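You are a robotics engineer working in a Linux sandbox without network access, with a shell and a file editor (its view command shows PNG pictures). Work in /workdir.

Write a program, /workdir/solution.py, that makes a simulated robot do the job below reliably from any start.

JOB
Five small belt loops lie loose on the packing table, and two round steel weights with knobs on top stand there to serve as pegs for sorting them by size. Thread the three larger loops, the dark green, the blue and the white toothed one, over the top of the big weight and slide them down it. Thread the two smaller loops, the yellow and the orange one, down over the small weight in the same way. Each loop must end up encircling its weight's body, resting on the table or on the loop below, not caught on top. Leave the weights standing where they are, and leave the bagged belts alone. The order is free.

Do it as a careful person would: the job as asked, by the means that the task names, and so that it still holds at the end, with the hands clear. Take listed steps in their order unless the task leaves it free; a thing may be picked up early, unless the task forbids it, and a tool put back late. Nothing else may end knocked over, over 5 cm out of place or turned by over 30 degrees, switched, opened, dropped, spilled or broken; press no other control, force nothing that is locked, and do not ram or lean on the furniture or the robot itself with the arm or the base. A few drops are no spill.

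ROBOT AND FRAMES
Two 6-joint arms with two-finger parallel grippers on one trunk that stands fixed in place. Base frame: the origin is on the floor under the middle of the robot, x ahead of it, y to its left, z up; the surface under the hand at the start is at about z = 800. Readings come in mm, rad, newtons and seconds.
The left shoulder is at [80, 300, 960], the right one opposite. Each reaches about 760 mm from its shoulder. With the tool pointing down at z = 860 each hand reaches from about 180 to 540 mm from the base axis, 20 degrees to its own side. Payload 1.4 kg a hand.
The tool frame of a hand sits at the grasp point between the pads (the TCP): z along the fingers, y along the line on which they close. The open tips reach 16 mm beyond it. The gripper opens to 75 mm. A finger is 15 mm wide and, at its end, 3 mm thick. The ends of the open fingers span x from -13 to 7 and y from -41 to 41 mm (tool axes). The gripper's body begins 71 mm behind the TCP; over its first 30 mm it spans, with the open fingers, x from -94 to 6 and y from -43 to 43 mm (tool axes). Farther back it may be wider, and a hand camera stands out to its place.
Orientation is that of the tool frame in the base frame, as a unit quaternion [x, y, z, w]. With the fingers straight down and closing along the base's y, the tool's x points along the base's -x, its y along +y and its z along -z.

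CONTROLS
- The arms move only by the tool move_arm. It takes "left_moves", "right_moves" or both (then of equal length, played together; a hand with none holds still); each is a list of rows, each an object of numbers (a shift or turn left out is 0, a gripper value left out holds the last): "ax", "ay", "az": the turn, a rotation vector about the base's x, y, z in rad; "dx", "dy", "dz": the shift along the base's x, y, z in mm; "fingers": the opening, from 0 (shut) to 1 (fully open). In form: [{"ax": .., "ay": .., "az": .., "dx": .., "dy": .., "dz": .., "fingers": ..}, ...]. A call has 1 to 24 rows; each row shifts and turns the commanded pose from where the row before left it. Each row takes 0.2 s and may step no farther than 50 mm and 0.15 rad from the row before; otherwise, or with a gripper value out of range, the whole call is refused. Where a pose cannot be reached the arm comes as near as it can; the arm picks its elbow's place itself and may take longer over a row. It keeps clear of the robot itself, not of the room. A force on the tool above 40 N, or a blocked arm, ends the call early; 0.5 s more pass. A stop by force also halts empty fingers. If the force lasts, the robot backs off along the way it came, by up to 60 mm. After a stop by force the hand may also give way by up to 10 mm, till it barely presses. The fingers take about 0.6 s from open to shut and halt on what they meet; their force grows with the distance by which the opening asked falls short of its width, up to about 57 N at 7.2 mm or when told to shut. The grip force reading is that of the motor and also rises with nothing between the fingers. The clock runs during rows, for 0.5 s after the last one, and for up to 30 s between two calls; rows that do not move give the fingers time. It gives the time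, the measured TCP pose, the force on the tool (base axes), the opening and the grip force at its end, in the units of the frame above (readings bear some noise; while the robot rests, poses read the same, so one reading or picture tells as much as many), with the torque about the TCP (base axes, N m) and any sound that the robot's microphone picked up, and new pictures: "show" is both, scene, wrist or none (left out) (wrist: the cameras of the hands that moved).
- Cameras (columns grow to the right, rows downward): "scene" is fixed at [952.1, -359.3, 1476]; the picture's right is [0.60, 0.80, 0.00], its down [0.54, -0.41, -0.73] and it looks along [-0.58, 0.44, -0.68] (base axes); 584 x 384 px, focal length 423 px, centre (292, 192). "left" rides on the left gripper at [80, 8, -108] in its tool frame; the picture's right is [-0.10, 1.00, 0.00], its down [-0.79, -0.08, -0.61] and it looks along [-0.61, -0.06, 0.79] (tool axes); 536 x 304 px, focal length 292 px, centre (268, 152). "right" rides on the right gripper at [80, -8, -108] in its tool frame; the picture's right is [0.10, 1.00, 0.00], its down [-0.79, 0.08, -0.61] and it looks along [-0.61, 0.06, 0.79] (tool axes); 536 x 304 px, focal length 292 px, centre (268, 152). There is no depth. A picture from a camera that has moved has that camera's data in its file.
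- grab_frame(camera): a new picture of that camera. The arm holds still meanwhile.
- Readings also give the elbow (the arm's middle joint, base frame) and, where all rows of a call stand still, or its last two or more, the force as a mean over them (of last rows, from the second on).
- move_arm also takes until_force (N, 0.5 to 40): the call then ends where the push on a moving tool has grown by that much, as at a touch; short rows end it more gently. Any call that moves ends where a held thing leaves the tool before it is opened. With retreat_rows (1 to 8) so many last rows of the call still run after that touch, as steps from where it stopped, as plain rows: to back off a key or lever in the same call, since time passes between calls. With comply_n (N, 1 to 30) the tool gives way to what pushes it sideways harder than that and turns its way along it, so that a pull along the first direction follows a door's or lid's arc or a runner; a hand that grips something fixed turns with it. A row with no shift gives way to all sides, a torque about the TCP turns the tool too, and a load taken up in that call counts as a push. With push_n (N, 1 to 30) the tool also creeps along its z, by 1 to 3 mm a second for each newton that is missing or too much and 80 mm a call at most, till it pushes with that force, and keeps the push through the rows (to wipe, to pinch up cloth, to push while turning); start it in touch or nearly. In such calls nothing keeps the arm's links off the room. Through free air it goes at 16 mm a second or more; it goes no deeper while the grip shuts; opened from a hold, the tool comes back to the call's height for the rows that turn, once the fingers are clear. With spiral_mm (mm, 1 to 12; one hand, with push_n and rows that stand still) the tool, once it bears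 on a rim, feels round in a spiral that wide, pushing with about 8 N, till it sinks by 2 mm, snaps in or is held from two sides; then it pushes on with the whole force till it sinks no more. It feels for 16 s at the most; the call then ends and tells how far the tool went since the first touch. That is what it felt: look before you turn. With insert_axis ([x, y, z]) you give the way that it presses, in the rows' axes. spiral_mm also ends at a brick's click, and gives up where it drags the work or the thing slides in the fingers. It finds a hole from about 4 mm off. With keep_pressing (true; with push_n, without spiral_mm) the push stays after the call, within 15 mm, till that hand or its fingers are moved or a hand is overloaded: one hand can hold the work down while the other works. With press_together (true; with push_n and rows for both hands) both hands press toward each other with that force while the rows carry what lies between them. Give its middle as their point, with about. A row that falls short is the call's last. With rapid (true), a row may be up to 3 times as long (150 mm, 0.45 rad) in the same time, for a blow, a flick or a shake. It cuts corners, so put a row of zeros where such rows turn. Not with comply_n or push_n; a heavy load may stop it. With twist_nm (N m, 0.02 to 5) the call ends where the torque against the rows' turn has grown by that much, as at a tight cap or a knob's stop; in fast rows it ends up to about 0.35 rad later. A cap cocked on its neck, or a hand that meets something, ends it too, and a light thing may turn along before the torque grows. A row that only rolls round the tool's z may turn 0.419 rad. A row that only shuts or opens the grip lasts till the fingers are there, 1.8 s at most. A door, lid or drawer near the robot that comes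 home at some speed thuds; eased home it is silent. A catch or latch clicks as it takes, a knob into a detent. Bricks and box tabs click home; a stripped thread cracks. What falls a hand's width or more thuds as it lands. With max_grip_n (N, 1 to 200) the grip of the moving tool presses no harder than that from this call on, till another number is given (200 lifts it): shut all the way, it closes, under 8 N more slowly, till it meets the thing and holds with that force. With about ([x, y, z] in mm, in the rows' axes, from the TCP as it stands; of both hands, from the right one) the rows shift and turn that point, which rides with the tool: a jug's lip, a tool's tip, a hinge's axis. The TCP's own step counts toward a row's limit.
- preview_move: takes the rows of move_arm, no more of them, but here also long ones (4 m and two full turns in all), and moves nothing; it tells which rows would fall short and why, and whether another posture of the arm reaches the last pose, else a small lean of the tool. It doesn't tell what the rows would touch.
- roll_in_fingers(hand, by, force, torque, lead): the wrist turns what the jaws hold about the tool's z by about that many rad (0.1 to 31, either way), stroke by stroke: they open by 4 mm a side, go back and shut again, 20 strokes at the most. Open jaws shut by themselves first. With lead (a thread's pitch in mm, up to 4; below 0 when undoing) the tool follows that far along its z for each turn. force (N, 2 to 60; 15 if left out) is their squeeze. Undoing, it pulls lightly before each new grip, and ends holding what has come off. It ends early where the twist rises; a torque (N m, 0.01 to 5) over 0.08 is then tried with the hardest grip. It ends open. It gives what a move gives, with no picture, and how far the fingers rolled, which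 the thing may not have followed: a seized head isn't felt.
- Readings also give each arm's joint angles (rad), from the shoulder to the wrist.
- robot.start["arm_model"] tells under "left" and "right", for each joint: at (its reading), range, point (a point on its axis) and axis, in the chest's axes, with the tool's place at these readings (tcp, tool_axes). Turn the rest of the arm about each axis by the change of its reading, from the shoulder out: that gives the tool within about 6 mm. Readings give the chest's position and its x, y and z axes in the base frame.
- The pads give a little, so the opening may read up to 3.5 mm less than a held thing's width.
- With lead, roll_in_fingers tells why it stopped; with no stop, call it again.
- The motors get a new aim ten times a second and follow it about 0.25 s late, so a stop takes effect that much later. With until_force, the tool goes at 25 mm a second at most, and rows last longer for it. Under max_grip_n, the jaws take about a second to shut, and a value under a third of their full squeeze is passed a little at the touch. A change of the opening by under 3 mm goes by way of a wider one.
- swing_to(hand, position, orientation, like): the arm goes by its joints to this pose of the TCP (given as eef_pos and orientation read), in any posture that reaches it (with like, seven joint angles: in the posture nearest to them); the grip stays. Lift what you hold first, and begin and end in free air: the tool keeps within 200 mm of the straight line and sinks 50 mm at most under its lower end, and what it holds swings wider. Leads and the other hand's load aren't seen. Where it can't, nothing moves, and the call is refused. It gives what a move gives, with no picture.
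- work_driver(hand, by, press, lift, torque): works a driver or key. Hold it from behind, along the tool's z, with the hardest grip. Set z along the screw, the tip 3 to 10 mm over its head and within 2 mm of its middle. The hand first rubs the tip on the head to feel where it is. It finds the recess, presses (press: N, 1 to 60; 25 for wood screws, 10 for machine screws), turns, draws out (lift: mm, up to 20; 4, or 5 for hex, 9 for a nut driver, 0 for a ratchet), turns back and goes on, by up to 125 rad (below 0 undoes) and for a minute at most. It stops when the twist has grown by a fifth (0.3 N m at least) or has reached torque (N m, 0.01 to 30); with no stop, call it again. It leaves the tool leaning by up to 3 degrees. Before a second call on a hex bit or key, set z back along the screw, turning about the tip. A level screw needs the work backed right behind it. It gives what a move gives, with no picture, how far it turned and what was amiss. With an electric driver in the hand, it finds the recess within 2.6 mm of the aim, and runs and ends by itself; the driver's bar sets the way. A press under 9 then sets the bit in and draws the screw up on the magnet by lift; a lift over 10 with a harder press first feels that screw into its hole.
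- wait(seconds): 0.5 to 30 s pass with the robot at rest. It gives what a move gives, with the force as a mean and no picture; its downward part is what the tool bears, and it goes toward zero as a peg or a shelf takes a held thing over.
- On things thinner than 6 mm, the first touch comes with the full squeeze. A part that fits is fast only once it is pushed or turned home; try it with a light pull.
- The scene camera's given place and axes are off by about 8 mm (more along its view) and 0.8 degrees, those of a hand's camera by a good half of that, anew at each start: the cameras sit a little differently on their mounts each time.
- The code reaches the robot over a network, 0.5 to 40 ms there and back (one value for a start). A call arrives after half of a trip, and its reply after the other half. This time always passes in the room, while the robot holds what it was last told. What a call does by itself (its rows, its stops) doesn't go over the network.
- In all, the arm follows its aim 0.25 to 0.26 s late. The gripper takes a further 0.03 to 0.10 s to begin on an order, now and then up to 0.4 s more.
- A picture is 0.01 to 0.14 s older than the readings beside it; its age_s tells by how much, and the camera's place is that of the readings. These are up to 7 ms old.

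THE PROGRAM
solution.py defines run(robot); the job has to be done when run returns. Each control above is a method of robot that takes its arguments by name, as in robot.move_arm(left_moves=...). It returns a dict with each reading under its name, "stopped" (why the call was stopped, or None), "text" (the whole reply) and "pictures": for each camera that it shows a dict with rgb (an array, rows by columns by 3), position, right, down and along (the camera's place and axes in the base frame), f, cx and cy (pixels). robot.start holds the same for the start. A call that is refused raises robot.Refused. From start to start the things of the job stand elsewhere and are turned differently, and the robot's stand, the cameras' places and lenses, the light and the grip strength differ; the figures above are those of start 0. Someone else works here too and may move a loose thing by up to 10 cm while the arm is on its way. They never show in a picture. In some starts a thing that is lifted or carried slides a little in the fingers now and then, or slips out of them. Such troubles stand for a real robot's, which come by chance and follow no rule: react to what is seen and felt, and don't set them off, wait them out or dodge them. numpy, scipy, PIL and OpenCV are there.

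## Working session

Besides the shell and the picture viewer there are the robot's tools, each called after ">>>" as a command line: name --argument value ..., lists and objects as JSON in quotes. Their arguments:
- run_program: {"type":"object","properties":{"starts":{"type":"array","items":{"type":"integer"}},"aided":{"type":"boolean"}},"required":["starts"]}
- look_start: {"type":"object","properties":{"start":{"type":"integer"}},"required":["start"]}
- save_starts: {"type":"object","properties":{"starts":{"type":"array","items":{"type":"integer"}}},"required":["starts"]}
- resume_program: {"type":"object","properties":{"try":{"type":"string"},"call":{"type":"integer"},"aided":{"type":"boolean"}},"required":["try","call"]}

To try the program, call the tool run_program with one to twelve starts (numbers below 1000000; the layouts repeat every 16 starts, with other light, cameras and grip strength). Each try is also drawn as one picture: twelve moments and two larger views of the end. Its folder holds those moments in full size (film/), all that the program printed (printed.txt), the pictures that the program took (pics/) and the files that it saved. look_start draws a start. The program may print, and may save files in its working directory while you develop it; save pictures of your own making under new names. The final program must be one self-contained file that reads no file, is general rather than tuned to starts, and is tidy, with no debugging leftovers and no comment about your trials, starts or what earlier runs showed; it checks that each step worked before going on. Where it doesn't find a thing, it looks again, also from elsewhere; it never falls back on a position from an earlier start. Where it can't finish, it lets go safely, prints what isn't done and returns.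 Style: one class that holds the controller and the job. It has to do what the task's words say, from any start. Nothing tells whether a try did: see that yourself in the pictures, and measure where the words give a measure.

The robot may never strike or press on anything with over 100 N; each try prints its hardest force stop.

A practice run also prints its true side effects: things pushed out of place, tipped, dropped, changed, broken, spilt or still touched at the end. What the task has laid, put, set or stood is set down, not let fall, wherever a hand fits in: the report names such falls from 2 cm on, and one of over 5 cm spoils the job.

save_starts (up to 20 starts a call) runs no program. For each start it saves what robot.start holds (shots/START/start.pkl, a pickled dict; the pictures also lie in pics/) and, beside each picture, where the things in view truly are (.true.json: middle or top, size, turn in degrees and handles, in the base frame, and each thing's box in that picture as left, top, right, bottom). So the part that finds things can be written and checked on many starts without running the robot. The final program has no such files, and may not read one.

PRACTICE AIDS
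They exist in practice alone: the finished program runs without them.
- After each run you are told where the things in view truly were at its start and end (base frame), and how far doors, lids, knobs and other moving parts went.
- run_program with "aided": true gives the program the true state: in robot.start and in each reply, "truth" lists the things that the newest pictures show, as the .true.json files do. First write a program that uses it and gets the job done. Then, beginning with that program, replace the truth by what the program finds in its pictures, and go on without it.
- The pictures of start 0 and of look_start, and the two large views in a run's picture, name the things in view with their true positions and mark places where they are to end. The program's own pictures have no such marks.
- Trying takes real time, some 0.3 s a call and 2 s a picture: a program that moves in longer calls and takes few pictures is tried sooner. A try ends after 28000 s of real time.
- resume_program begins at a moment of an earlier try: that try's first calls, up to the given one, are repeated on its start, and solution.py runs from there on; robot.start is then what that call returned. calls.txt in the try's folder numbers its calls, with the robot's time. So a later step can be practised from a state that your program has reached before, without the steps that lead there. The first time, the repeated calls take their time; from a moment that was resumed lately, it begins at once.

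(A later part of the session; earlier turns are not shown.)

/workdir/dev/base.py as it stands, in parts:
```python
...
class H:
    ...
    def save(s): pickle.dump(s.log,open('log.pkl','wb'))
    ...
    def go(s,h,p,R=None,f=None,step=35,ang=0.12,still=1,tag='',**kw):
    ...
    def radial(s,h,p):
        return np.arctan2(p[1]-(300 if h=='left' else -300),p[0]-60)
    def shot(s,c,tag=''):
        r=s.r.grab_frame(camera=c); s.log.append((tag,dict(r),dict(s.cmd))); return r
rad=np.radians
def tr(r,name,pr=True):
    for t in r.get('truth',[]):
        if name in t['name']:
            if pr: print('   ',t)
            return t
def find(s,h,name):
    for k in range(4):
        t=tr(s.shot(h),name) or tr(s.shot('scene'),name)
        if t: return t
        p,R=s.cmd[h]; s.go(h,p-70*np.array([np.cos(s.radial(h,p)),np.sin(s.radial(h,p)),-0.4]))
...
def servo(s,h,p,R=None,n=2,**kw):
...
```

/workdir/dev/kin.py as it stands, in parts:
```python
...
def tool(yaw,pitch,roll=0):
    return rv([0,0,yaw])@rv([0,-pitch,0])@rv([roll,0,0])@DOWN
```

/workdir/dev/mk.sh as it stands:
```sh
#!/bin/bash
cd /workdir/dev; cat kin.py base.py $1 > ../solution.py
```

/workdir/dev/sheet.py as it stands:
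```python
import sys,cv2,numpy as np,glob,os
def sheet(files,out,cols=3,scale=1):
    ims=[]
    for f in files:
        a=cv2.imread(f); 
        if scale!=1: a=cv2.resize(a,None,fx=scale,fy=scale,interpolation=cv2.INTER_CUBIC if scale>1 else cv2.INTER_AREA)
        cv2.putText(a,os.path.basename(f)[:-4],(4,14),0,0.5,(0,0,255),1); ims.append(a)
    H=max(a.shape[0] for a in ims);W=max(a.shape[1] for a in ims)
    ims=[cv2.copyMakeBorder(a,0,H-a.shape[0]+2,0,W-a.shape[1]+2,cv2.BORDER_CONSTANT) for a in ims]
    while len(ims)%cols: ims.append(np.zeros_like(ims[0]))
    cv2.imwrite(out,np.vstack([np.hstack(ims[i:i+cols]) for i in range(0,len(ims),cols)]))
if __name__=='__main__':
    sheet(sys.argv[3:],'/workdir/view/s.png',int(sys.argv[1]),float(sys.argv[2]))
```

View /workdir/view/z.png

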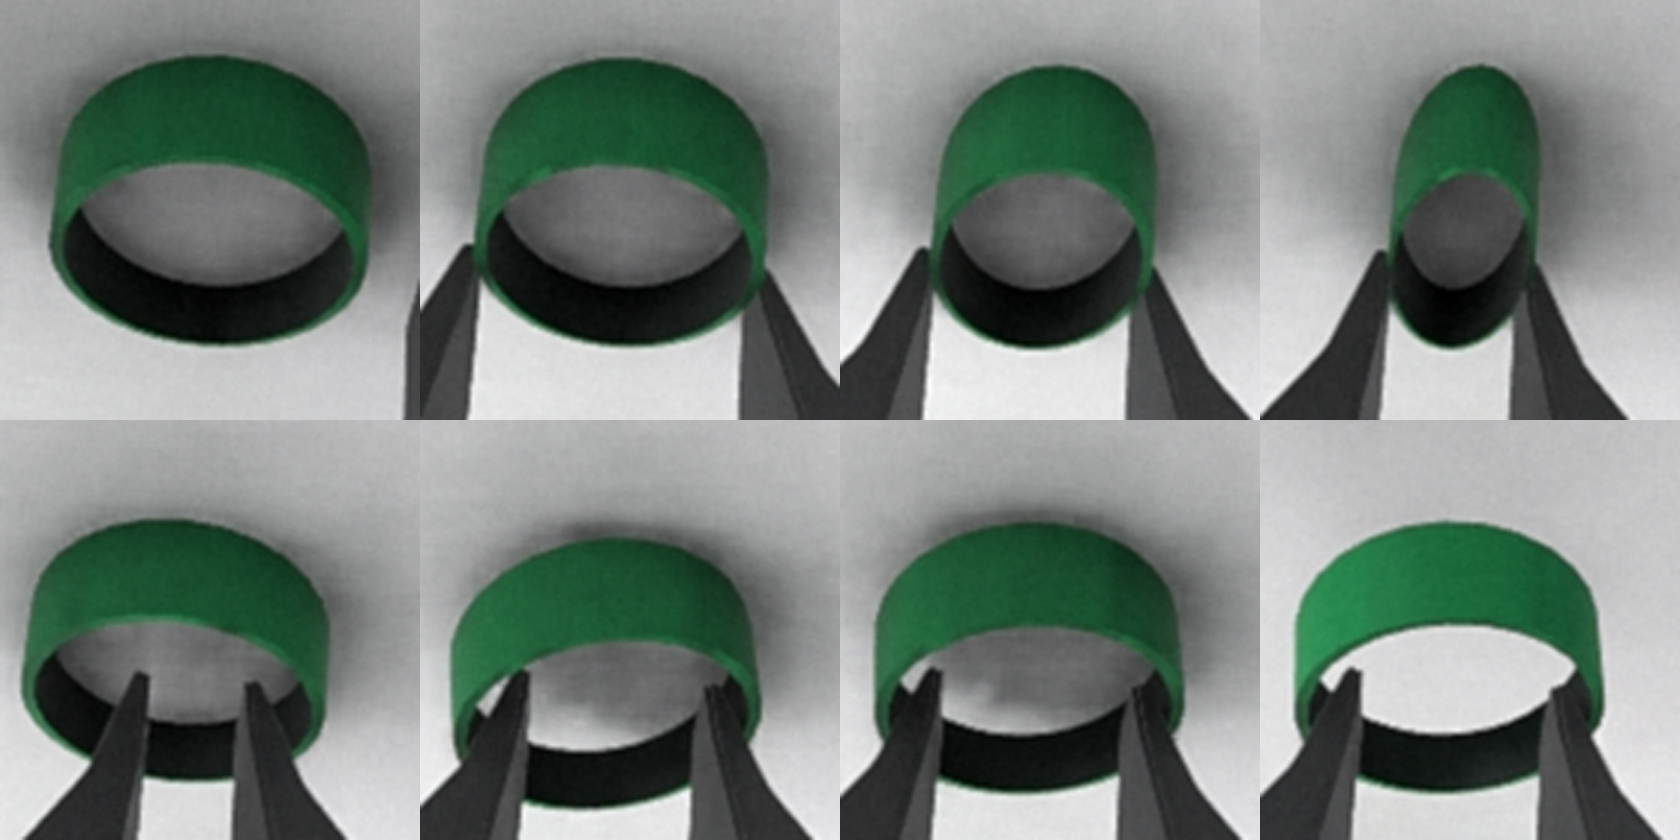

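```bash
cd /workdir/dev; cat >> base.py <<'E'
def big(r):
    return [t for t in r.get('truth',[]) if t['name']=='check weight' and t['size'][0]>50]
def brief(s,h,name='green',cam=None):
    r=s.shot(cam or h); t=tr(r,name,False); b=big(r)
    print('      ',name,t and (t['centre'],t['yaw'],t['tilt'],t['foot_top_z'],t['size']),'W',b and (b[0]['centre'],b[0]['tilt']))
    return t
E
cat > e4.py <<'E'
def run(robot):
    s=H(robot); h='right'
    s.go(h,[400,-300,950],tool(0,0))
    t=tr(robot.start,'green'); W=np.array(big(robot.start)[0]['centre'])*[1,1,0]
    yw=s.radial(h,W)
    R=tool(yw,rad(15))
    s.go(h,W+[0,0,910],R,still=3)
    s.go(h,W+[0,0,835],R,still=3,step=10)
    s.go(h,W+[0,0,835],R,f=0,still=6,max_grip_n=10,show='wrist',tag='gauge')
    s.go(h,W+[0,0,835],R,f=1,still=4,max_grip_n=200)
    s.go(h,W+[0,0,910],R,still=1)
    for k in range(4):
        c=np.array(t['centre'])*[1,1,0]; y=rad((t['yaw']+90)%180-90)
        R=tool(y,rad(20))
        g=c+R[:,1]*-23.3-R[:,2]*[1,1,0]*12
        s.go(h,g+[0,0,860],R,still=6,f=0.35)
        t=find(s,h,'green')
        if np.hypot(*(np.array(t['centre'])-c)[:2])<2: break
    servo(s,h,g+[0,0,840],R)
    s.go(h,s.cmd[h][0]-[0,0,21],R,step=8,still=2)
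    s.go(h,s.cmd[h][0],R,f=0,still=5); brief(s,h)
    s.go(h,g+[0,0,910],R)
    R=tool(yw,rad(20))
    p=W+R[:,1]*-23.3-R[:,2]*[1,1,0]*12+[0,0,895]
    s.go(h,p,R,still=2)
    for k in range(3):
        t=brief(s,h); e=(W-t['centre'])*[1,1,0]
        s.go(h,s.cmd[h][0]+e,R,still=2)
    for k in range(7):
        s.go(h,s.cmd[h][0]-[0,0,10],R,still=3,step=4); t=brief(s,h)
    s.shot('scene')
    s.save()
E
./mk.sh e4.py
```

```text
(no output)
```

>>> run_program --starts '[8]' --aided true

```text
start 8: the program ran to its end; ended at 43 s after 37 calls; force stops 0; side effects: green loop is still touched; check weight is still touched; picture: runs/008_start8/film.png
truly, at the start (base frame, mm): 60 mm flat belt middle [355.0, 78.0, 806.0], turned -78.0 degrees; check weight middle [449.0, 201.0, 819.0], turned 158.0 degrees; 54 mm flat belt middle [350.0, 309.0, 804.0], turned 123.0 degrees; 90 mm timing belt middle [326.0, -44.0, 808.0], turned 122.0 degrees; check weight middle [466.0, -48.0, 833.0], turned -63.0 degrees; 90 mm flat belt middle [400.0, -160.0, 808.0], turned 90.0 degrees; green belt middle [541.0, -226.0, 806.0], turned 143.0 degrees; packing list middle [740.0, 330.0, 800.0], its own corners [[686.0, 213.0, 800.0], [868.0, 318.0, 801.0], [794.0, 447.0, 800.0], [612.0, 342.0, 800.0]], 100% lying open; bag of belts middle [701.0, -512.0, 890.0], turned 93.0 degrees
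truly, at the end (base frame, mm): check weight middle [449.0, 201.0, 819.0], turned 158.0 degrees; 54 mm flat belt middle [350.0, 309.0, 804.0], turned 123.0 degrees; 90 mm timing belt middle [326.0, -44.0, 808.0], turned 122.0 degrees; check weight middle [466.0, -48.0, 833.0], turned -63.0 degrees; 90 mm flat belt middle [400.0, -160.0, 808.0], turned 90.0 degrees; green belt middle [468.0, -46.0, 870.0], turned -153.0 degrees; packing list middle [740.0, 330.0, 800.0], its own corners [[686.0, 213.0, 800.0], [868.0, 318.0, 801.0], [794.0, 447.0, 800.0], [612.0, 342.0, 800.0]], 100% lying open
 -48.0, 833.0], 0)
 right t 24.7 aim [ 523.7 -242.1  910. ] err [-3.1  0.4 -5.6] rot [0.1 1.2 0.2] F [2.6, 0.4, -1.7] op 3.5 57.9 
 right t 27.8 aim [474.8 -70.  895. ] err [-1.3 -1.2  1.3] rot [-0.1 -0.1 -0.4] F [-4.1, -2.9, -0.9] op 3.5 58.3 
       green ([466.0, -51.0, 883.0], -154.0, 3, [874.0, 892.0], [83.0, 49.0, 13.0]) W ([466.0, -48.0, 833.0], 0)
 right t 28.9 aim [474.8 -67.  895. ] err [-0.5 -1.4  1.9] rot [-0.1 -0.4 -0.2] F [-3.0, -2.2, -1.3] op 3.5 58.1 
       green ([467.0, -48.0, 884.0], -153.0, 2, [875.0, 892.0], [83.0, 49.0, 13.0]) W ([466.0, -48.0, 833.0], 0)
 right t 30.1 aim [473.8 -67.  895. ] err [-0.  -0.3  2.1] rot [ 0.  -0.3 -0.1] F [-2.2, -2.3, -0.6] op 3.5 57.9 
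       green ([466.0, -47.0, 884.0], -153.0, 2, [875.0, 892.0], [83.0, 49.0, 13.0]) W ([466.0, -48.0, 833.0], 0)
 right t 31.2 aim [473.8 -68.  895. ] err [0.3 0.2 2.1] rot [ 0.  -0.3 -0.1] F [-2.1, -0.8, -0.6] op 3.5 57.8 
 right t 33.0 aim [473.8 -68.  885. ] err [-0.2 -0.   5.5] rot [ 0.  -0.3 -0.1] F [-1.4, -1.3, 0.9] op 3.5 58.3 
       green ([466.0, -47.0, 877.0], -153.0, 2, [869.0, 885.0], [83.0, 49.0, 13.0]) W ([466.0, -48.0, 833.0], 0)
 right t 34.7 aim [473.8 -68.  875. ] err [0.6 0.1 8. ] rot [ 0.1 -0.7 -0.1] F [3.2, 1.1, 3.8] op 3.5 58.1 
       green ([466.0, -47.0, 870.0], -153.0, 2, [862.0, 878.0], [83.0, 49.0, 13.0]) W ([466.0, -48.0, 833.0], 0)
 right t 36.4 aim [473.8 -68.  865. ] err [ 0.5  0.5 17.5] rot [ 0.1 -0.7 -0.1] F [3.5, 2.9, 8.9] op 3.5 58.5 
       green ([466.0, -47.0, 870.0], -153.0, 2, [862.0, 878.0], [83.0, 49.0, 13.0]) W ([466.0, -48.0, 833.0], 0)
 right t 38.2 aim [473.8 -68.  855. ] err [ 0.9  0.6 27.1] rot [ 0.3 -1.  -0.1] F [2.7, 1.4, 11.8] op 3.5 57.3 
       green ([466.0, -47.0, 870.0], -153.0, 2, [862.0, 877.0], [83.0, 49.0, 13.0]) W ([466.0, -48.0, 833.0], 0)
 right t 39.9 aim [473.8 -68.  845. ] err [ 0.6  0.9 36.6] rot [ 0.6 -1.6 -0.1] F [-0.8, -0.4, 14.0] op 3.5 58.3 
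       green ([466.0, -47.0, 870.0], -153.0, 2, [863.0, 877.0], [83.0, 49.0, 13.0]) W ([466.0, -48.0, 833.0], 0)
 right t 41.6 aim [473.8 -68.  835. ] err [ 1.1  1.1 46. ] rot [ 0.8 -1.8 -0.2] F [-1.5, -2.1, 17.1] op 3.5 58.8 
       green ([467.0, -46.0, 870.0], -153.0, 2, [862.0, 877.0], [83.0, 49.0, 13.0]) W ([466.0, -48.0, 833.0], 0)
 right t 43.4 aim [473.8 -68.  825. ] err [ 2.   1.8 55.3] rot [ 1.2 -2.7 -0.1] F [-4.3, -3.4, 18.6] op 3.5 57.6 
       green ([468.0, -46.0, 870.0], -153.0, 2, [862.0, 878.0], [83.0, 49.0, 13.0]) W ([466.0, -48.0, 833.0], 0)
```

```bash
cd /workdir; cat > dev/show.sh <<'E'
#!/bin/bash
cd /workdir; d=$(ls -d runs/* | tail -1); echo $d; cat $d/printed.txt | sed -e "s/'name': 'green belt', //; s/'size': [^]]*], //; s/rot \[[^]]*\]//" | cut -c1-150 | head -n ${3:--0}; python3 dev/sheet.py 4 0.8 $(ls $d/pics/*.png | grep ${2:-right} | tail -${1:-12})
E
chmod +x dev/show.sh; dev/show.sh 12 right 14
```

```text
runs/008_start8
 right t 1.1 aim [ 400. -300.  950.] err [-3.2 -1.1 -4.6]  F [0.0, -0.6, -2.1] op 74.9 0.1 
    {'centre': [541.0, -226.0, 806.0], 'yaw': 143.0, 'tilt': 0, 'foot_top_z': [800.0, 813.0]}
 right t 3.9 aim [466. -48. 910.] err [-2.  -2.4  4.2]  F [-5.0, -2.8, -1.0] op 74.9 0.1 
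 right t 6.6 aim [466. -48. 835.] err [2.5 0.2 7.4]  F [0.4, 0.1, 1.6] op 74.9 0.0 
gauge right t 9.7 aim [466. -48. 835.] err [1.8 0.7 4.4]  F [-3.2, -3.4, 0.9] op 58.5 8.9 
 right t 11.4 aim [466. -48. 835.] err [2.1 0.6 4.3]  F [1.4, 0.4, 0.4] op 74.5 0.0 
 right t 12.8 aim [466. -48. 910.] err [ 0.4 -3.1 -9.2]  F [0.7, 0.6, -2.0] op 74.5 0.1 
 right t 16.7 aim [ 523.7 -242.1  860. ] err [-3.   2.   4.7]  F [-3.7, -0.3, 1.4] op 26.1 0.0 
    {'centre': [541.0, -226.0, 806.0], 'yaw': 143.0, 'tilt': 0, 'foot_top_z': [800.0, 813.0]}
 right t 17.6 aim [ 523.7 -242.1  840. ] err [-0.6  2.3  6. ]  F [-0.7, 0.7, 1.6] op 26.1 0.0 
 right t 18.8 aim [ 524.3 -244.5  834. ] err [0.  3.6 7.4]  F [-0.7, 0.9, 1.5] op 26.1 0.1 
 right t 19.9 aim [ 523.7 -245.7  832.6] err [0.5 2.2 7.2]  F [0.3, 0.2, 1.2] op 26.1 0.1 
 right t 21.4 aim [ 523.7 -245.7  811.6] err [-0.2  2.1  7.8]  F [-0.1, 0.4, 1.3] op 26.1 0.1 
 right t 23.3 aim [ 523.7 -245.7  811.6] err [0.3 2.  7.6]  F [-0.4, 0.1, 2.1] op 3.5 58.1 
```

View /workdir/view/s.png

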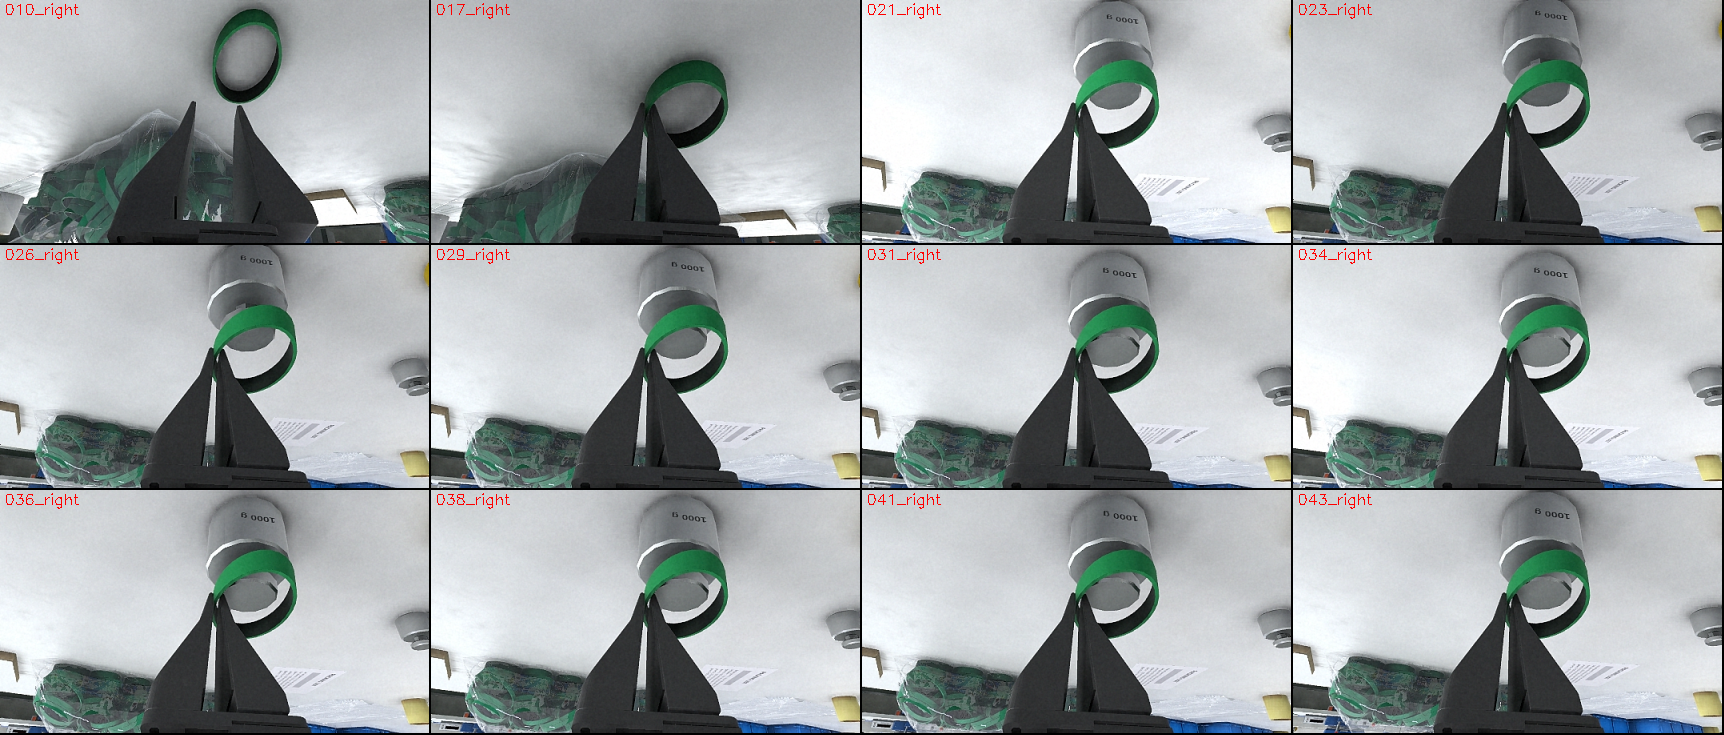

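```bash
cd /workdir/dev; sed -n 18,26p ../runs/008_start8/calls.txt; cat > e5.py <<'E'
def run(robot):
    s=H(robot); h='right'
    W=np.array([466,-48,0.]); R=s.cmd[h][1]; Y=R[:,1]*[1,1,0]
    s.go(h,s.cmd[h][0]-Y*4,R,still=2); brief(s,h)
    for k in range(4):
        s.go(h,s.cmd[h][0]-[0,0,8],R,still=3,step=4); t=brief(s,h)
    print('pull')
    for k in range(5):
        s.go(h,s.cmd[h][0]-Y*8,R,still=3,step=4); t=brief(s,h)
    s.go(h,s.cmd[h][0]+Y*30,R,still=3,step=4); t=brief(s,h)
    print('press')
    for k in range(4):
        s.go(h,s.cmd[h][0]-[0,0,15],R,still=3,step=4); t=brief(s,h)
    s.save()
E
./mk.sh e5.py
```

```text
18 28.9 s move_arm
19 28.9 s grab_frame
20 30.1 s move_arm
21 30.1 s grab_frame
22 31.2 s move_arm
23 33.0 s move_arm
24 33.0 s grab_frame
25 34.7 s move_arm
26 34.7 s grab_frame
```

>>> resume_program --try "008_start8" --call 22 --aided true

```text
start 8: the program ran to its end; ended at 57 s after 30 calls; force stops 0; side effects: green loop is still touched; check weight is still touched; picture: runs/009_start8/film.png
truly, at the start (base frame, mm): 60 mm flat belt middle [355.0, 78.0, 806.0], turned -78.0 degrees; check weight middle [449.0, 201.0, 819.0], turned 158.0 degrees; 54 mm flat belt middle [350.0, 309.0, 804.0], turned 123.0 degrees; 90 mm timing belt middle [326.0, -44.0, 808.0], turned 122.0 degrees; check weight middle [466.0, -48.0, 833.0], turned -63.0 degrees; 90 mm flat belt middle [400.0, -160.0, 808.0], turned 90.0 degrees; green belt middle [541.0, -226.0, 806.0], turned 143.0 degrees; packing list middle [740.0, 330.0, 800.0], its own corners [[686.0, 213.0, 800.0], [868.0, 318.0, 801.0], [794.0, 447.0, 800.0], [612.0, 342.0, 800.0]], 100% lying open; bag of belts middle [701.0, -512.0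, 890.0], turned 93.0 degrees
truly, at the end (base frame, mm): 60 mm flat belt middle [355.0, 78.0, 806.0], turned -78.0 degrees; check weight middle [449.0, 201.0, 819.0], turned 158.0 degrees; 54 mm flat belt middle [350.0, 309.0, 804.0], turned 123.0 degrees; 90 mm timing belt middle [326.0, -44.0, 808.0], turned 122.0 degrees; check weight middle [472.0, -57.0, 833.0], turned -60.0 degrees; 90 mm flat belt middle [400.0, -160.0, 808.0], turned 90.0 degrees; green belt middle [475.0, -58.0, 862.0], turned -152.0 degrees; packing list middle [740.0, 330.0, 800.0], its own corners [[686.0, 213.0, 800.0], [868.0, 318.0, 801.0], [794.0, 447.0, 800.0], [612.0, 342.0, 800.0]], 100% lying open
, -48.0, 833.0], 0)
 right t 38.5 aim [476.1 -71.2 865.1] err [ 0.3  1.7 17.3] rot [ 0.1 -0.3  0. ] F [3.2, 2.3, 8.4] op 3.5 58.1 
       green ([467.0, -47.0, 870.0], -153.0, 2, [862.0, 878.0], [83.0, 49.0, 13.0]) W ([466.0, -48.0, 833.0], 0)
pull
 right t 40.1 aim [480.3 -78.  865.1] err [-3.4  7.3 17.3] rot [0.8 0.1 0.3] F [0.2, 2.4, 7.2] op 3.5 58.1 
       green ([467.0, -47.0, 870.0], -153.0, 3, [862.0, 878.0], [83.0, 49.0, 13.0]) W ([466.0, -48.0, 833.0], 0)
 right t 41.6 aim [484.5 -84.8 865.1] err [-5.4 11.8 13.3] rot [2.  0.2 0.8] F [-2.0, 1.4, 2.7] op 3.5 58.2 
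       green ([469.0, -49.0, 866.0], -152.0, 4, [858.0, 875.0], [83.0, 49.0, 13.0]) W ([466.0, -48.0, 833.0], 0)
 right t 43.1 aim [488.7 -91.6 865.1] err [-9.1 17.8 12.1] rot [2.7 0.7 1.1] F [-4.8, 0.8, 3.3] op 3.5 58.1 
       green ([469.0, -49.0, 866.0], -152.0, 5, [856.0, 875.0], [83.0, 49.0, 13.0]) W ([466.0, -48.0, 833.0], 0)
 right t 44.7 aim [492.9 -98.4 865.1] err [-12.4  22.7  11. ] rot [3.7 1.3 1.6] F [-7.3, 1.8, 2.9] op 3.5 58.3 
       green ([469.0, -51.0, 865.0], -151.0, 6, [855.0, 875.0], [83.0, 49.0, 13.0]) W ([467.0, -50.0, 833.0], 0)
 right t 46.2 aim [ 497.1 -105.2  865.1] err [-12.   21.4   9.3] rot [4.2 1.7 1.6] F [-7.2, 1.0, 1.7] op 3.5 57.9 
       green ([474.0, -59.0, 864.0], -151.0, 7, [854.0, 874.0], [83.0, 49.0, 13.0]) W ([472.0, -57.0, 833.0], 0)
 right t 49.0 aim [481.4 -79.7 865.1] err [1.3 0.5 9.9] rot [ 0.7 -0.1  1. ] F [1.4, -0.9, 5.1] op 3.5 58.4 
       green ([474.0, -59.0, 863.0], -152.0, 4, [854.0, 872.0], [83.0, 49.0, 13.0]) W ([472.0, -57.0, 833.0], 0)
press
 right t 50.9 aim [481.4 -79.7 850.1] err [ 1.3  0.8 24.1] rot [ 0.8 -0.7  0.9] F [1.7, 0.1, 11.4] op 3.5 57.5 
       green ([474.0, -59.0, 863.0], -152.0, 3, [854.0, 871.0], [83.0, 49.0, 13.0]) W ([472.0, -57.0, 833.0], 0)
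 right t 52.9 aim [481.4 -79.7 835.1] err [ 1.5  0.8 38.2] rot [ 1.  -1.2  0.8] F [0.0, -2.1, 16.5] op 3.5 58.2 
       green ([474.0, -59.0, 863.0], -152.0, 3, [855.0, 870.0], [83.0, 49.0, 13.0]) W ([472.0, -57.0, 833.0], 0)
 right t 54.8 aim [481.4 -79.7 820.1] err [ 1.6  0.8 52.4] rot [ 1.3 -1.9  0.9] F [-3.5, -3.8, 19.6] op 3.5 57.8 
       green ([474.0, -58.0, 862.0], -152.0, 3, [854.0, 871.0], [83.0, 49.0, 13.0]) W ([472.0, -57.0, 833.0], 0)
 right t 56.7 aim [481.4 -79.7 805.1] err [ 1.8  1.2 66.4] rot [ 1.5 -2.1  0.9] F [-7.4, -5.2, 26.5] op 3.5 58.0 
       green ([475.0, -58.0, 862.0], -152.0, 3, [854.0, 871.0], [83.0, 49.0, 13.0]) W ([472.0, -57.0, 833.0], 0)
```

```bash
cd /workdir; dev/show.sh 16 right 16
```

```text
runs/009_start8
 right t 32.3 aim [476.1 -71.2 897.1] err [-1.2  1.8  0. ]  F [-1.5, -0.6, -0.6] op 3.5 58.2 
       green ([466.0, -47.0, 884.0], -153.0, 2, [875.0, 892.0], [83.0, 49.0, 13.0]) W ([466.0, -48.0, 833.0], 0)
 right t 33.9 aim [476.1 -71.2 889.1] err [-0.9  0.7  1.9]  F [-1.4, 0.8, 1.4] op 3.5 57.8 
       green ([466.0, -48.0, 878.0], -153.0, 2, [869.0, 886.0], [83.0, 49.0, 13.0]) W ([466.0, -48.0, 833.0], 0)
 right t 35.4 aim [476.1 -71.2 881.1] err [0.2 1.4 4.6]  F [-0.5, -0.2, 1.6] op 3.5 57.5 
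       green ([467.0, -47.0, 872.0], -153.0, 2, [864.0, 880.0], [83.0, 49.0, 13.0]) W ([466.0, -48.0, 833.0], 0)
 right t 37.0 aim [476.1 -71.2 873.1] err [0.1 1.7 9.7]  F [0.1, 0.4, 4.5] op 3.5 58.0 
       green ([467.0, -47.0, 870.0], -153.0, 2, [862.0, 878.0], [83.0, 49.0, 13.0]) W ([466.0, -48.0, 833.0], 0)
 right t 38.5 aim [476.1 -71.2 865.1] err [ 0.3  1.7 17.3]  F [3.2, 2.3, 8.4] op 3.5 58.1 
       green ([467.0, -47.0, 870.0], -153.0, 2, [862.0, 878.0], [83.0, 49.0, 13.0]) W ([466.0, -48.0, 833.0], 0)
pull
 right t 40.1 aim [480.3 -78.  865.1] err [-3.4  7.3 17.3]  F [0.2, 2.4, 7.2] op 3.5 58.1 
       green ([467.0, -47.0, 870.0], -153.0, 3, [862.0, 878.0], [83.0, 49.0, 13.0]) W ([466.0, -48.0, 833.0], 0)
 right t 41.6 aim [484.5 -84.8 865.1] err [-5.4 11.8 13.3]  F [-2.0, 1.4, 2.7] op 3.5 58.2 
       green ([469.0, -49.0, 866.0], -152.0, 4, [858.0, 875.0], [83.0, 49.0, 13.0]) W ([466.0, -48.0, 833.0], 0)
 right t 43.1 aim [488.7 -91.6 865.1] err [-9.1 17.8 12.1]  F [-4.8, 0.8, 3.3] op 3.5 58.1 
```

View /workdir/view/s.png

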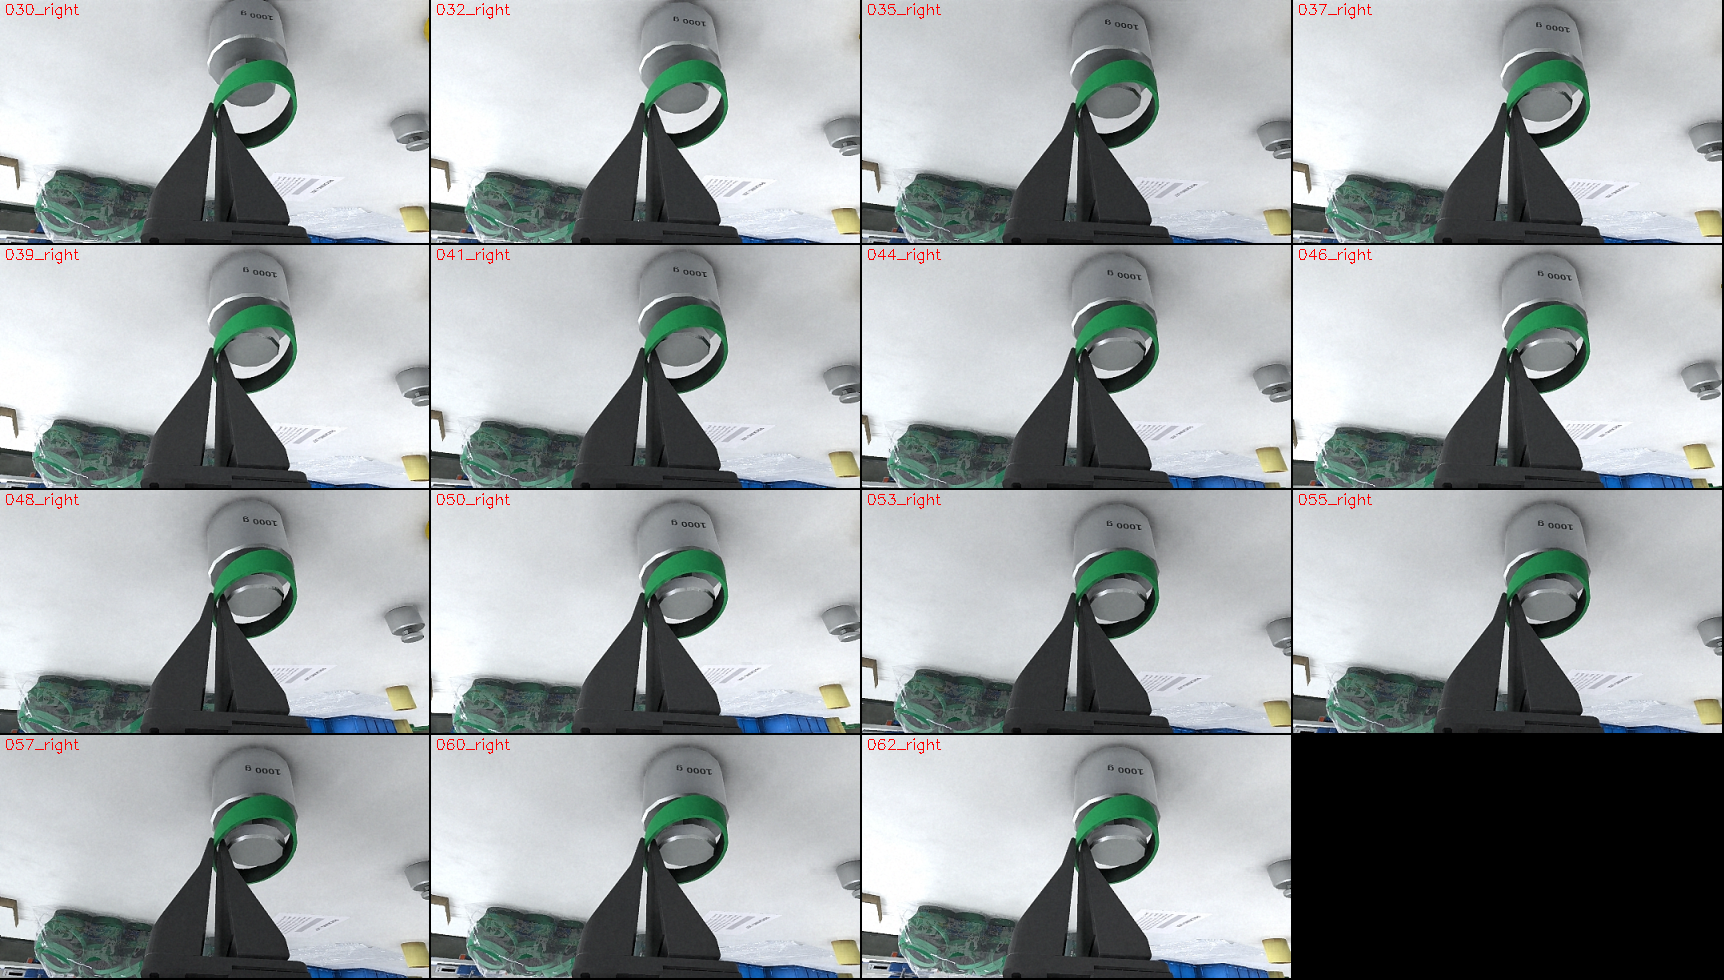

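```bash
cd /workdir/dev; sed -n 40,46p ../runs/009_start8/calls.txt; cat > e6.py <<'E'
def run(robot):
    s=H(robot); h='right'
    R=s.cmd[h][1]; Y=R[:,1]*[1,1,0]
    s.go(h,s.cmd[h][0],R,f=0.15,still=4); brief(s,h)
    s.go(h,s.cmd[h][0]+[0,0,50],R,still=2,step=8); t=brief(s,h)
    c=np.array(t['centre'])*[1,1,0]
    y=rad((t['yaw']+90)%180-90); R=tool(y,rad(20))
    s.go(h,c+[0,0,880]-70*np.array([np.cos(y),np.sin(y),0]),tool(y,rad(40)),f=1,still=3); t=brief(s,h)
    g=c-R[:,2]*[1,1,0]*14
    s.go(h,g+[0,0,905],R,f=0.58,still=3)
    servo(s,h,g+[0,0,895],R); brief(s,h)
    for k in range(6):
        s.go(h,s.cmd[h][0]-[0,0,18],R,still=3,step=5); t=brief(s,h)
    s.go(h,g+[0,0,910],R,still=1); brief(s,h)
    s.save()
E
./mk.sh e6.py
```

```text
40 44.7 s grab_frame
41 46.2 s move_arm
42 46.2 s grab_frame
43 49.0 s move_arm
44 49.0 s grab_frame
45 50.9 s move_arm
46 50.9 s grab_frame
```

>>> resume_program --try "009_start8" --call 44 --aided true

```text
start 8: the program ran to its end; ended at 73 s after 25 calls; force stops 0; side effects: green loop is still touched; check weight is still touched; picture: runs/010_start8/film.png
truly, at the start (base frame, mm): 60 mm flat belt middle [355.0, 78.0, 806.0], turned -78.0 degrees; check weight middle [449.0, 201.0, 819.0], turned 158.0 degrees; 54 mm flat belt middle [350.0, 309.0, 804.0], turned 123.0 degrees; 90 mm timing belt middle [326.0, -44.0, 808.0], turned 122.0 degrees; check weight middle [466.0, -48.0, 833.0], turned -63.0 degrees; 90 mm flat belt middle [400.0, -160.0, 808.0], turned 90.0 degrees; green belt middle [541.0, -226.0, 806.0], turned 143.0 degrees; packing list middle [740.0, 330.0, 800.0], its own corners [[686.0, 213.0, 800.0], [868.0, 318.0, 801.0], [794.0, 447.0, 800.0], [612.0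, 342.0, 800.0]], 100% lying open; bag of belts middle [701.0, -512.0, 890.0], turned 93.0 degrees
truly, at the end (base frame, mm): 60 mm flat belt middle [355.0, 78.0, 806.0], turned -78.0 degrees; check weight middle [449.0, 201.0, 819.0], turned 158.0 degrees; 54 mm flat belt middle [350.0, 309.0, 804.0], turned 123.0 degrees; 90 mm timing belt middle [326.0, -44.0, 808.0], turned 122.0 degrees; check weight middle [429.0, -34.0, 833.0], turned -69.0 degrees; 90 mm flat belt middle [400.0, -160.0, 808.0], turned 90.0 degrees; green belt middle [430.0, -36.0, 862.0], turned -159.0 degrees; packing list middle [740.0, 330.0, 800.0], its own corners [[686.0, 213.0, 800.0], [868.0, 318.0, 801.0], [794.0, 447.0, 800.0], [612.0, 342.0, 800.0]], 100% lying open
67.0], -152.0, 9, [853.0, 882.0], [83.0, 49.0, 13.0]) W ([452.0, -72.0, 838.0], 12)
 right t 54.8 aim [ 392.2 -100.9  880. ] err [23.4 -5.8  2.1] rot [-0.4 -3.7 -2.8] F [5.3, 0.0, 2.8] op 74.9 0.0 
       green ([403.0, -53.0, 869.0], -158.0, 22, [846.0, 893.0], [83.0, 49.0, 13.0]) W ([414.0, -52.0, 842.0], 25)
 right t 56.5 aim [449.8 -70.2 905. ] err [ -6.9 -13.4 -21.4] rot [-3.6  2.2 -1. ] F [-5.2, -5.3, -3.8] op 43.7 0.1 
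 right t 57.4 aim [449.8 -70.2 895. ] err [ -6.3 -14.5 -12.7] rot [-3.8  1.9 -1.1] F [1.6, 0.1, 2.2] op 43.7 0.0 
 right t 58.6 aim [456.  -55.8 907.7] err [ -9.6 -17.8 -22.3] rot [-4.6  3.2 -0.7] F [-5.2, -4.4, -3.2] op 43.7 0.1 
 right t 59.7 aim [459.4 -52.4 917.3] err [-12.6 -16.9 -29.6] rot [-5.   4.1 -0.6] F [-4.8, -4.4, -5.5] op 43.7 0.0 
       green ([431.0, -33.0, 868.0], -157.0, 11, [852.0, 884.0], [83.0, 49.0, 13.0]) W ([429.0, -38.0, 839.0], 14)
 right t 61.6 aim [459.4 -52.4 899.3] err [-11.9 -20.7 -14.1] rot [-5.2  3.3 -0.9] F [3.2, -0.6, 3.4] op 43.7 0.0 
       green ([432.0, -37.0, 867.0], -157.0, 9, [853.0, 881.0], [83.0, 49.0, 13.0]) W ([430.0, -40.0, 838.0], 11)
 right t 63.6 aim [459.4 -52.4 881.3] err [ -5.1 -14.8  -3. ] rot [-3.1  1.2 -0.5] F [-0.6, -2.6, 4.0] op 43.7 0.0 
       green ([440.0, -30.0, 864.0], -158.0, 6, [852.0, 875.0], [83.0, 49.0, 13.0]) W ([438.0, -29.0, 834.0], 2)
 right t 65.5 aim [459.4 -52.4 863.3] err [ -6.6 -15.6  13. ] rot [-3.4  1.5 -0.6] F [1.9, -0.6, 11.3] op 43.7 0.0 
       green ([439.0, -31.0, 862.0], -158.0, 6, [851.0, 874.0], [83.0, 49.0, 13.0]) W ([438.0, -29.0, 833.0], 0)
 right t 67.5 aim [459.4 -52.4 845.3] err [ -6.5 -15.7  29.8] rot [-2.8  0.7 -0.6] F [-0.1, -3.6, 18.8] op 43.7 0.1 
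       green ([439.0, -31.0, 862.0], -158.0, 5, [851.0, 873.0], [83.0, 49.0, 13.0]) W ([438.0, -29.0, 833.0], 0)
 right t 69.4 aim [459.4 -52.4 827.3] err [ -6.4 -15.2  46.5] rot [-2.4  0.2 -0.7] F [-5.0, -5.9, 22.9] op 43.3 0.1 
       green ([439.0, -31.0, 862.0], -158.0, 5, [852.0, 873.0], [83.0, 49.0, 13.0]) W ([438.0, -29.0, 833.0], 0)
 right t 71.3 aim [459.4 -52.4 809.3] err [ -6.8 -15.3  60.3] rot [-2.3  0.1 -0.6] F [-6.6, -7.6, 29.3] op 43.3 0.1 
       green ([439.0, -31.0, 862.0], -158.0, 4, [852.0, 872.0], [83.0, 49.0, 13.0]) W ([438.0, -29.0, 833.0], 0)
 right t 72.7 aim [449.8 -70.2 910. ] err [ -4.8  -5.1 -32. ] rot [-3.   2.  -0.7] F [-3.0, -2.2, -7.3] op 44.1 0.6 
       green ([430.0, -36.0, 862.0], -159.0, 6, [851.0, 874.0], [83.0, 49.0, 13.0]) W ([429.0, -34.0, 833.0], 0)
```

```bash
cd /workdir; dev/show.sh 12 right 10
```

```text
runs/010_start8
 right t 50.7 aim [482.6 -79.2 874.9] err [ 1.1 -1.4  0.2]  F [3.0, -1.0, 5.1] op 11.3 0.0 
       green ([474.0, -57.0, 863.0], -152.0, 4, [854.0, 872.0], [83.0, 49.0, 13.0]) W ([472.0, -55.0, 833.0], 0)
 right t 53.0 aim [482.6 -79.2 924.9] err [-17.3 -10.7 -39.8]  F [-6.8, -4.7, -9.0] op 11.3 0.2 
       green ([454.0, -68.0, 867.0], -152.0, 9, [853.0, 882.0], [83.0, 49.0, 13.0]) W ([452.0, -72.0, 838.0], 12)
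 right t 54.8 aim [ 392.2 -100.9  880. ] err [23.4 -5.8  2.1]  F [5.3, 0.0, 2.8] op 74.9 0.0 
       green ([403.0, -53.0, 869.0], -158.0, 22, [846.0, 893.0], [83.0, 49.0, 13.0]) W ([414.0, -52.0, 842.0], 25)
 right t 56.5 aim [449.8 -70.2 905. ] err [ -6.9 -13.4 -21.4]  F [-5.2, -5.3, -3.8] op 43.7 0.1 
 right t 57.4 aim [449.8 -70.2 895. ] err [ -6.3 -14.5 -12.7]  F [1.6, 0.1, 2.2] op 43.7 0.0 
 right t 58.6 aim [456.  -55.8 907.7] err [ -9.6 -17.8 -22.3]  F [-5.2, -4.4, -3.2] op 43.7 0.1 
 right t 59.7 aim [459.4 -52.4 917.3] err [-12.6 -16.9 -29.6]  F [-4.8, -4.4, -5.5] op 43.7 0.0 
```

View /workdir/view/s.png

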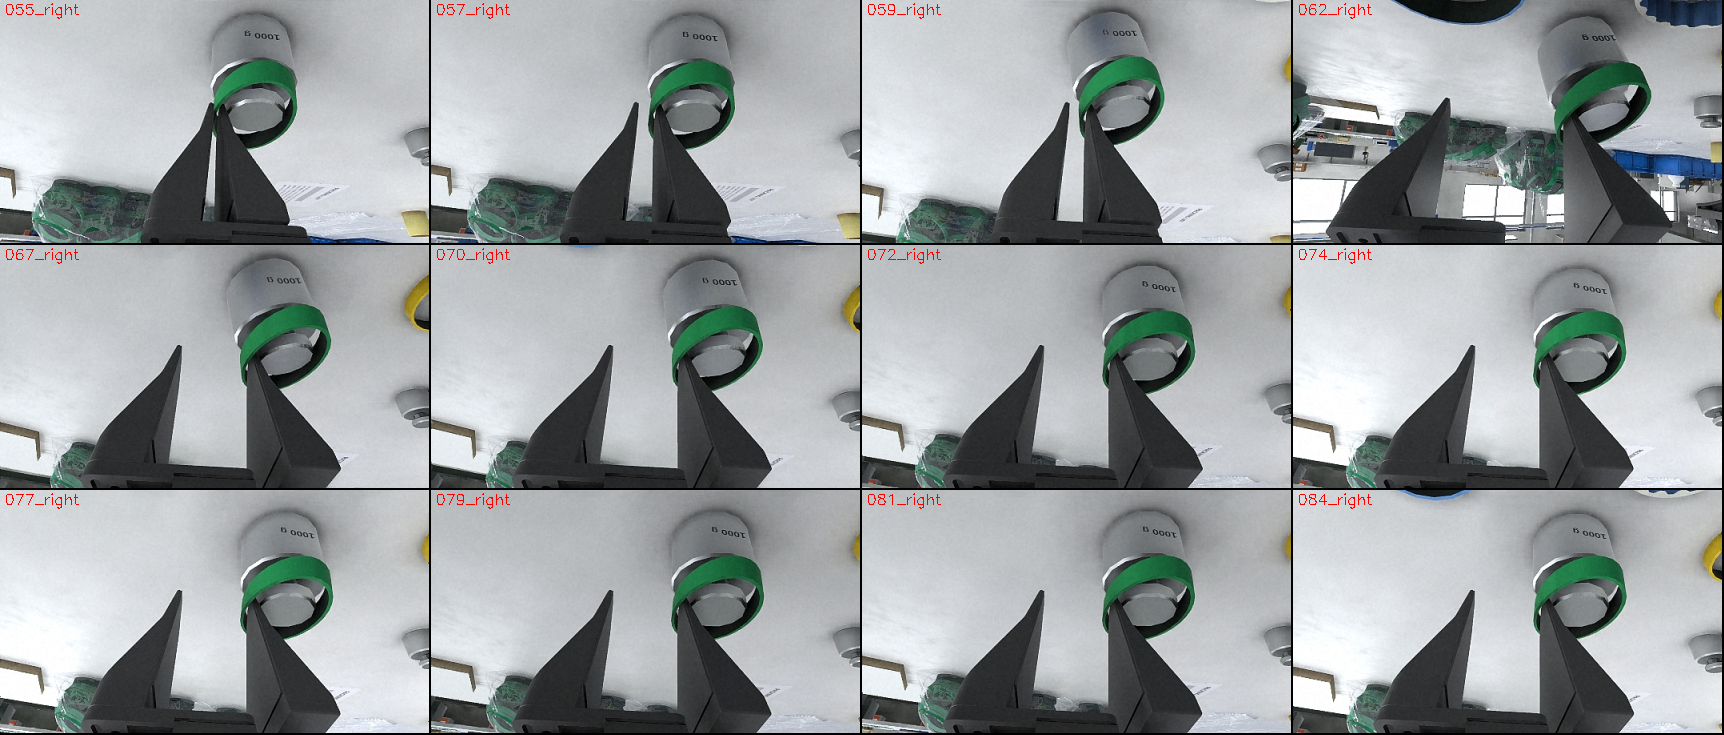

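```bash
cd /workdir/dev; cat > e7.py <<'E'
def run(robot):
    s=H(robot); h='right'
    s.go(h,[400,-300,950],tool(0,0))
    t=tr(robot.start,'green'); W=np.array(big(robot.start)[0]['centre'])*[1,1,0]
    yw=s.radial(h,W)
    def over(t,dy,off,f,pitch=15):
        for k in range(4):
            c=np.array(t['centre'])*[1,1,0]; y=rad((t['yaw']+dy+90)%180-90)
            R=tool(y,rad(pitch)); fw=np.array([np.cos(y),np.sin(y),0])
            g=c-R[:,2]*[1,1,0]*12+fw*off
            s.go(h,g+[0,0,860],R,still=6,f=f)
            t=find(s,h,'green')
            if np.hypot(*(np.array(t['centre'])-c)[:2])<2: break
        servo(s,h,g+[0,0,840],R)
        s.go(h,s.cmd[h][0]-[0,0,21],R,step=8,still=2)
        return g,R
    print('long axis squeeze')
    g,R=over(t,90,22,1,20); brief(s,h)
    for f in (0.9,0.8,0.7,0.5):
        s.go(h,s.cmd[h][0],R,f=f,still=4); brief(s,h)
    s.go(h,s.cmd[h][0],R,f=1,still=4); 
    s.go(h,g+[0,0,860],R); t=find(s,h,'green')
    print('outside grip')
    g,R=over(t,0,0,1,20)
    s.go(h,s.cmd[h][0],R,f=0.61,still=5); brief(s,h)
    s.go(h,g+[0,0,910],R)
    R=tool(yw,rad(20))
    p=W-R[:,2]*[1,1,0]*12+[0,0,895]
    s.go(h,p,R,still=2)
    for k in range(2):
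        t=brief(s,h); e=(W-t['centre'])*[1,1,0]
        s.go(h,s.cmd[h][0]+e,R,still=2)
    for k in range(3):
        s.go(h,s.cmd[h][0]-[0,0,14],R,still=3,step=4); t=brief(s,h)
    s.go(h,s.cmd[h][0],R,f=0.9,still=4); brief(s,h)
    s.go(h,s.cmd[h][0]+[0,0,50],R,still=2,step=8); t=brief(s,h)
    s.go(h,s.cmd[h][0],R,f=0.57,still=4)
    print('press')
    for k in range(5):
        s.go(h,s.cmd[h][0]-[0,0,27],R,still=3,step=5); t=brief(s,h)
    s.go(h,p+[0,0,20],R,still=1); brief(s,h)
    s.save()
E
./mk.sh e7.py
```

```text
(no output)
```

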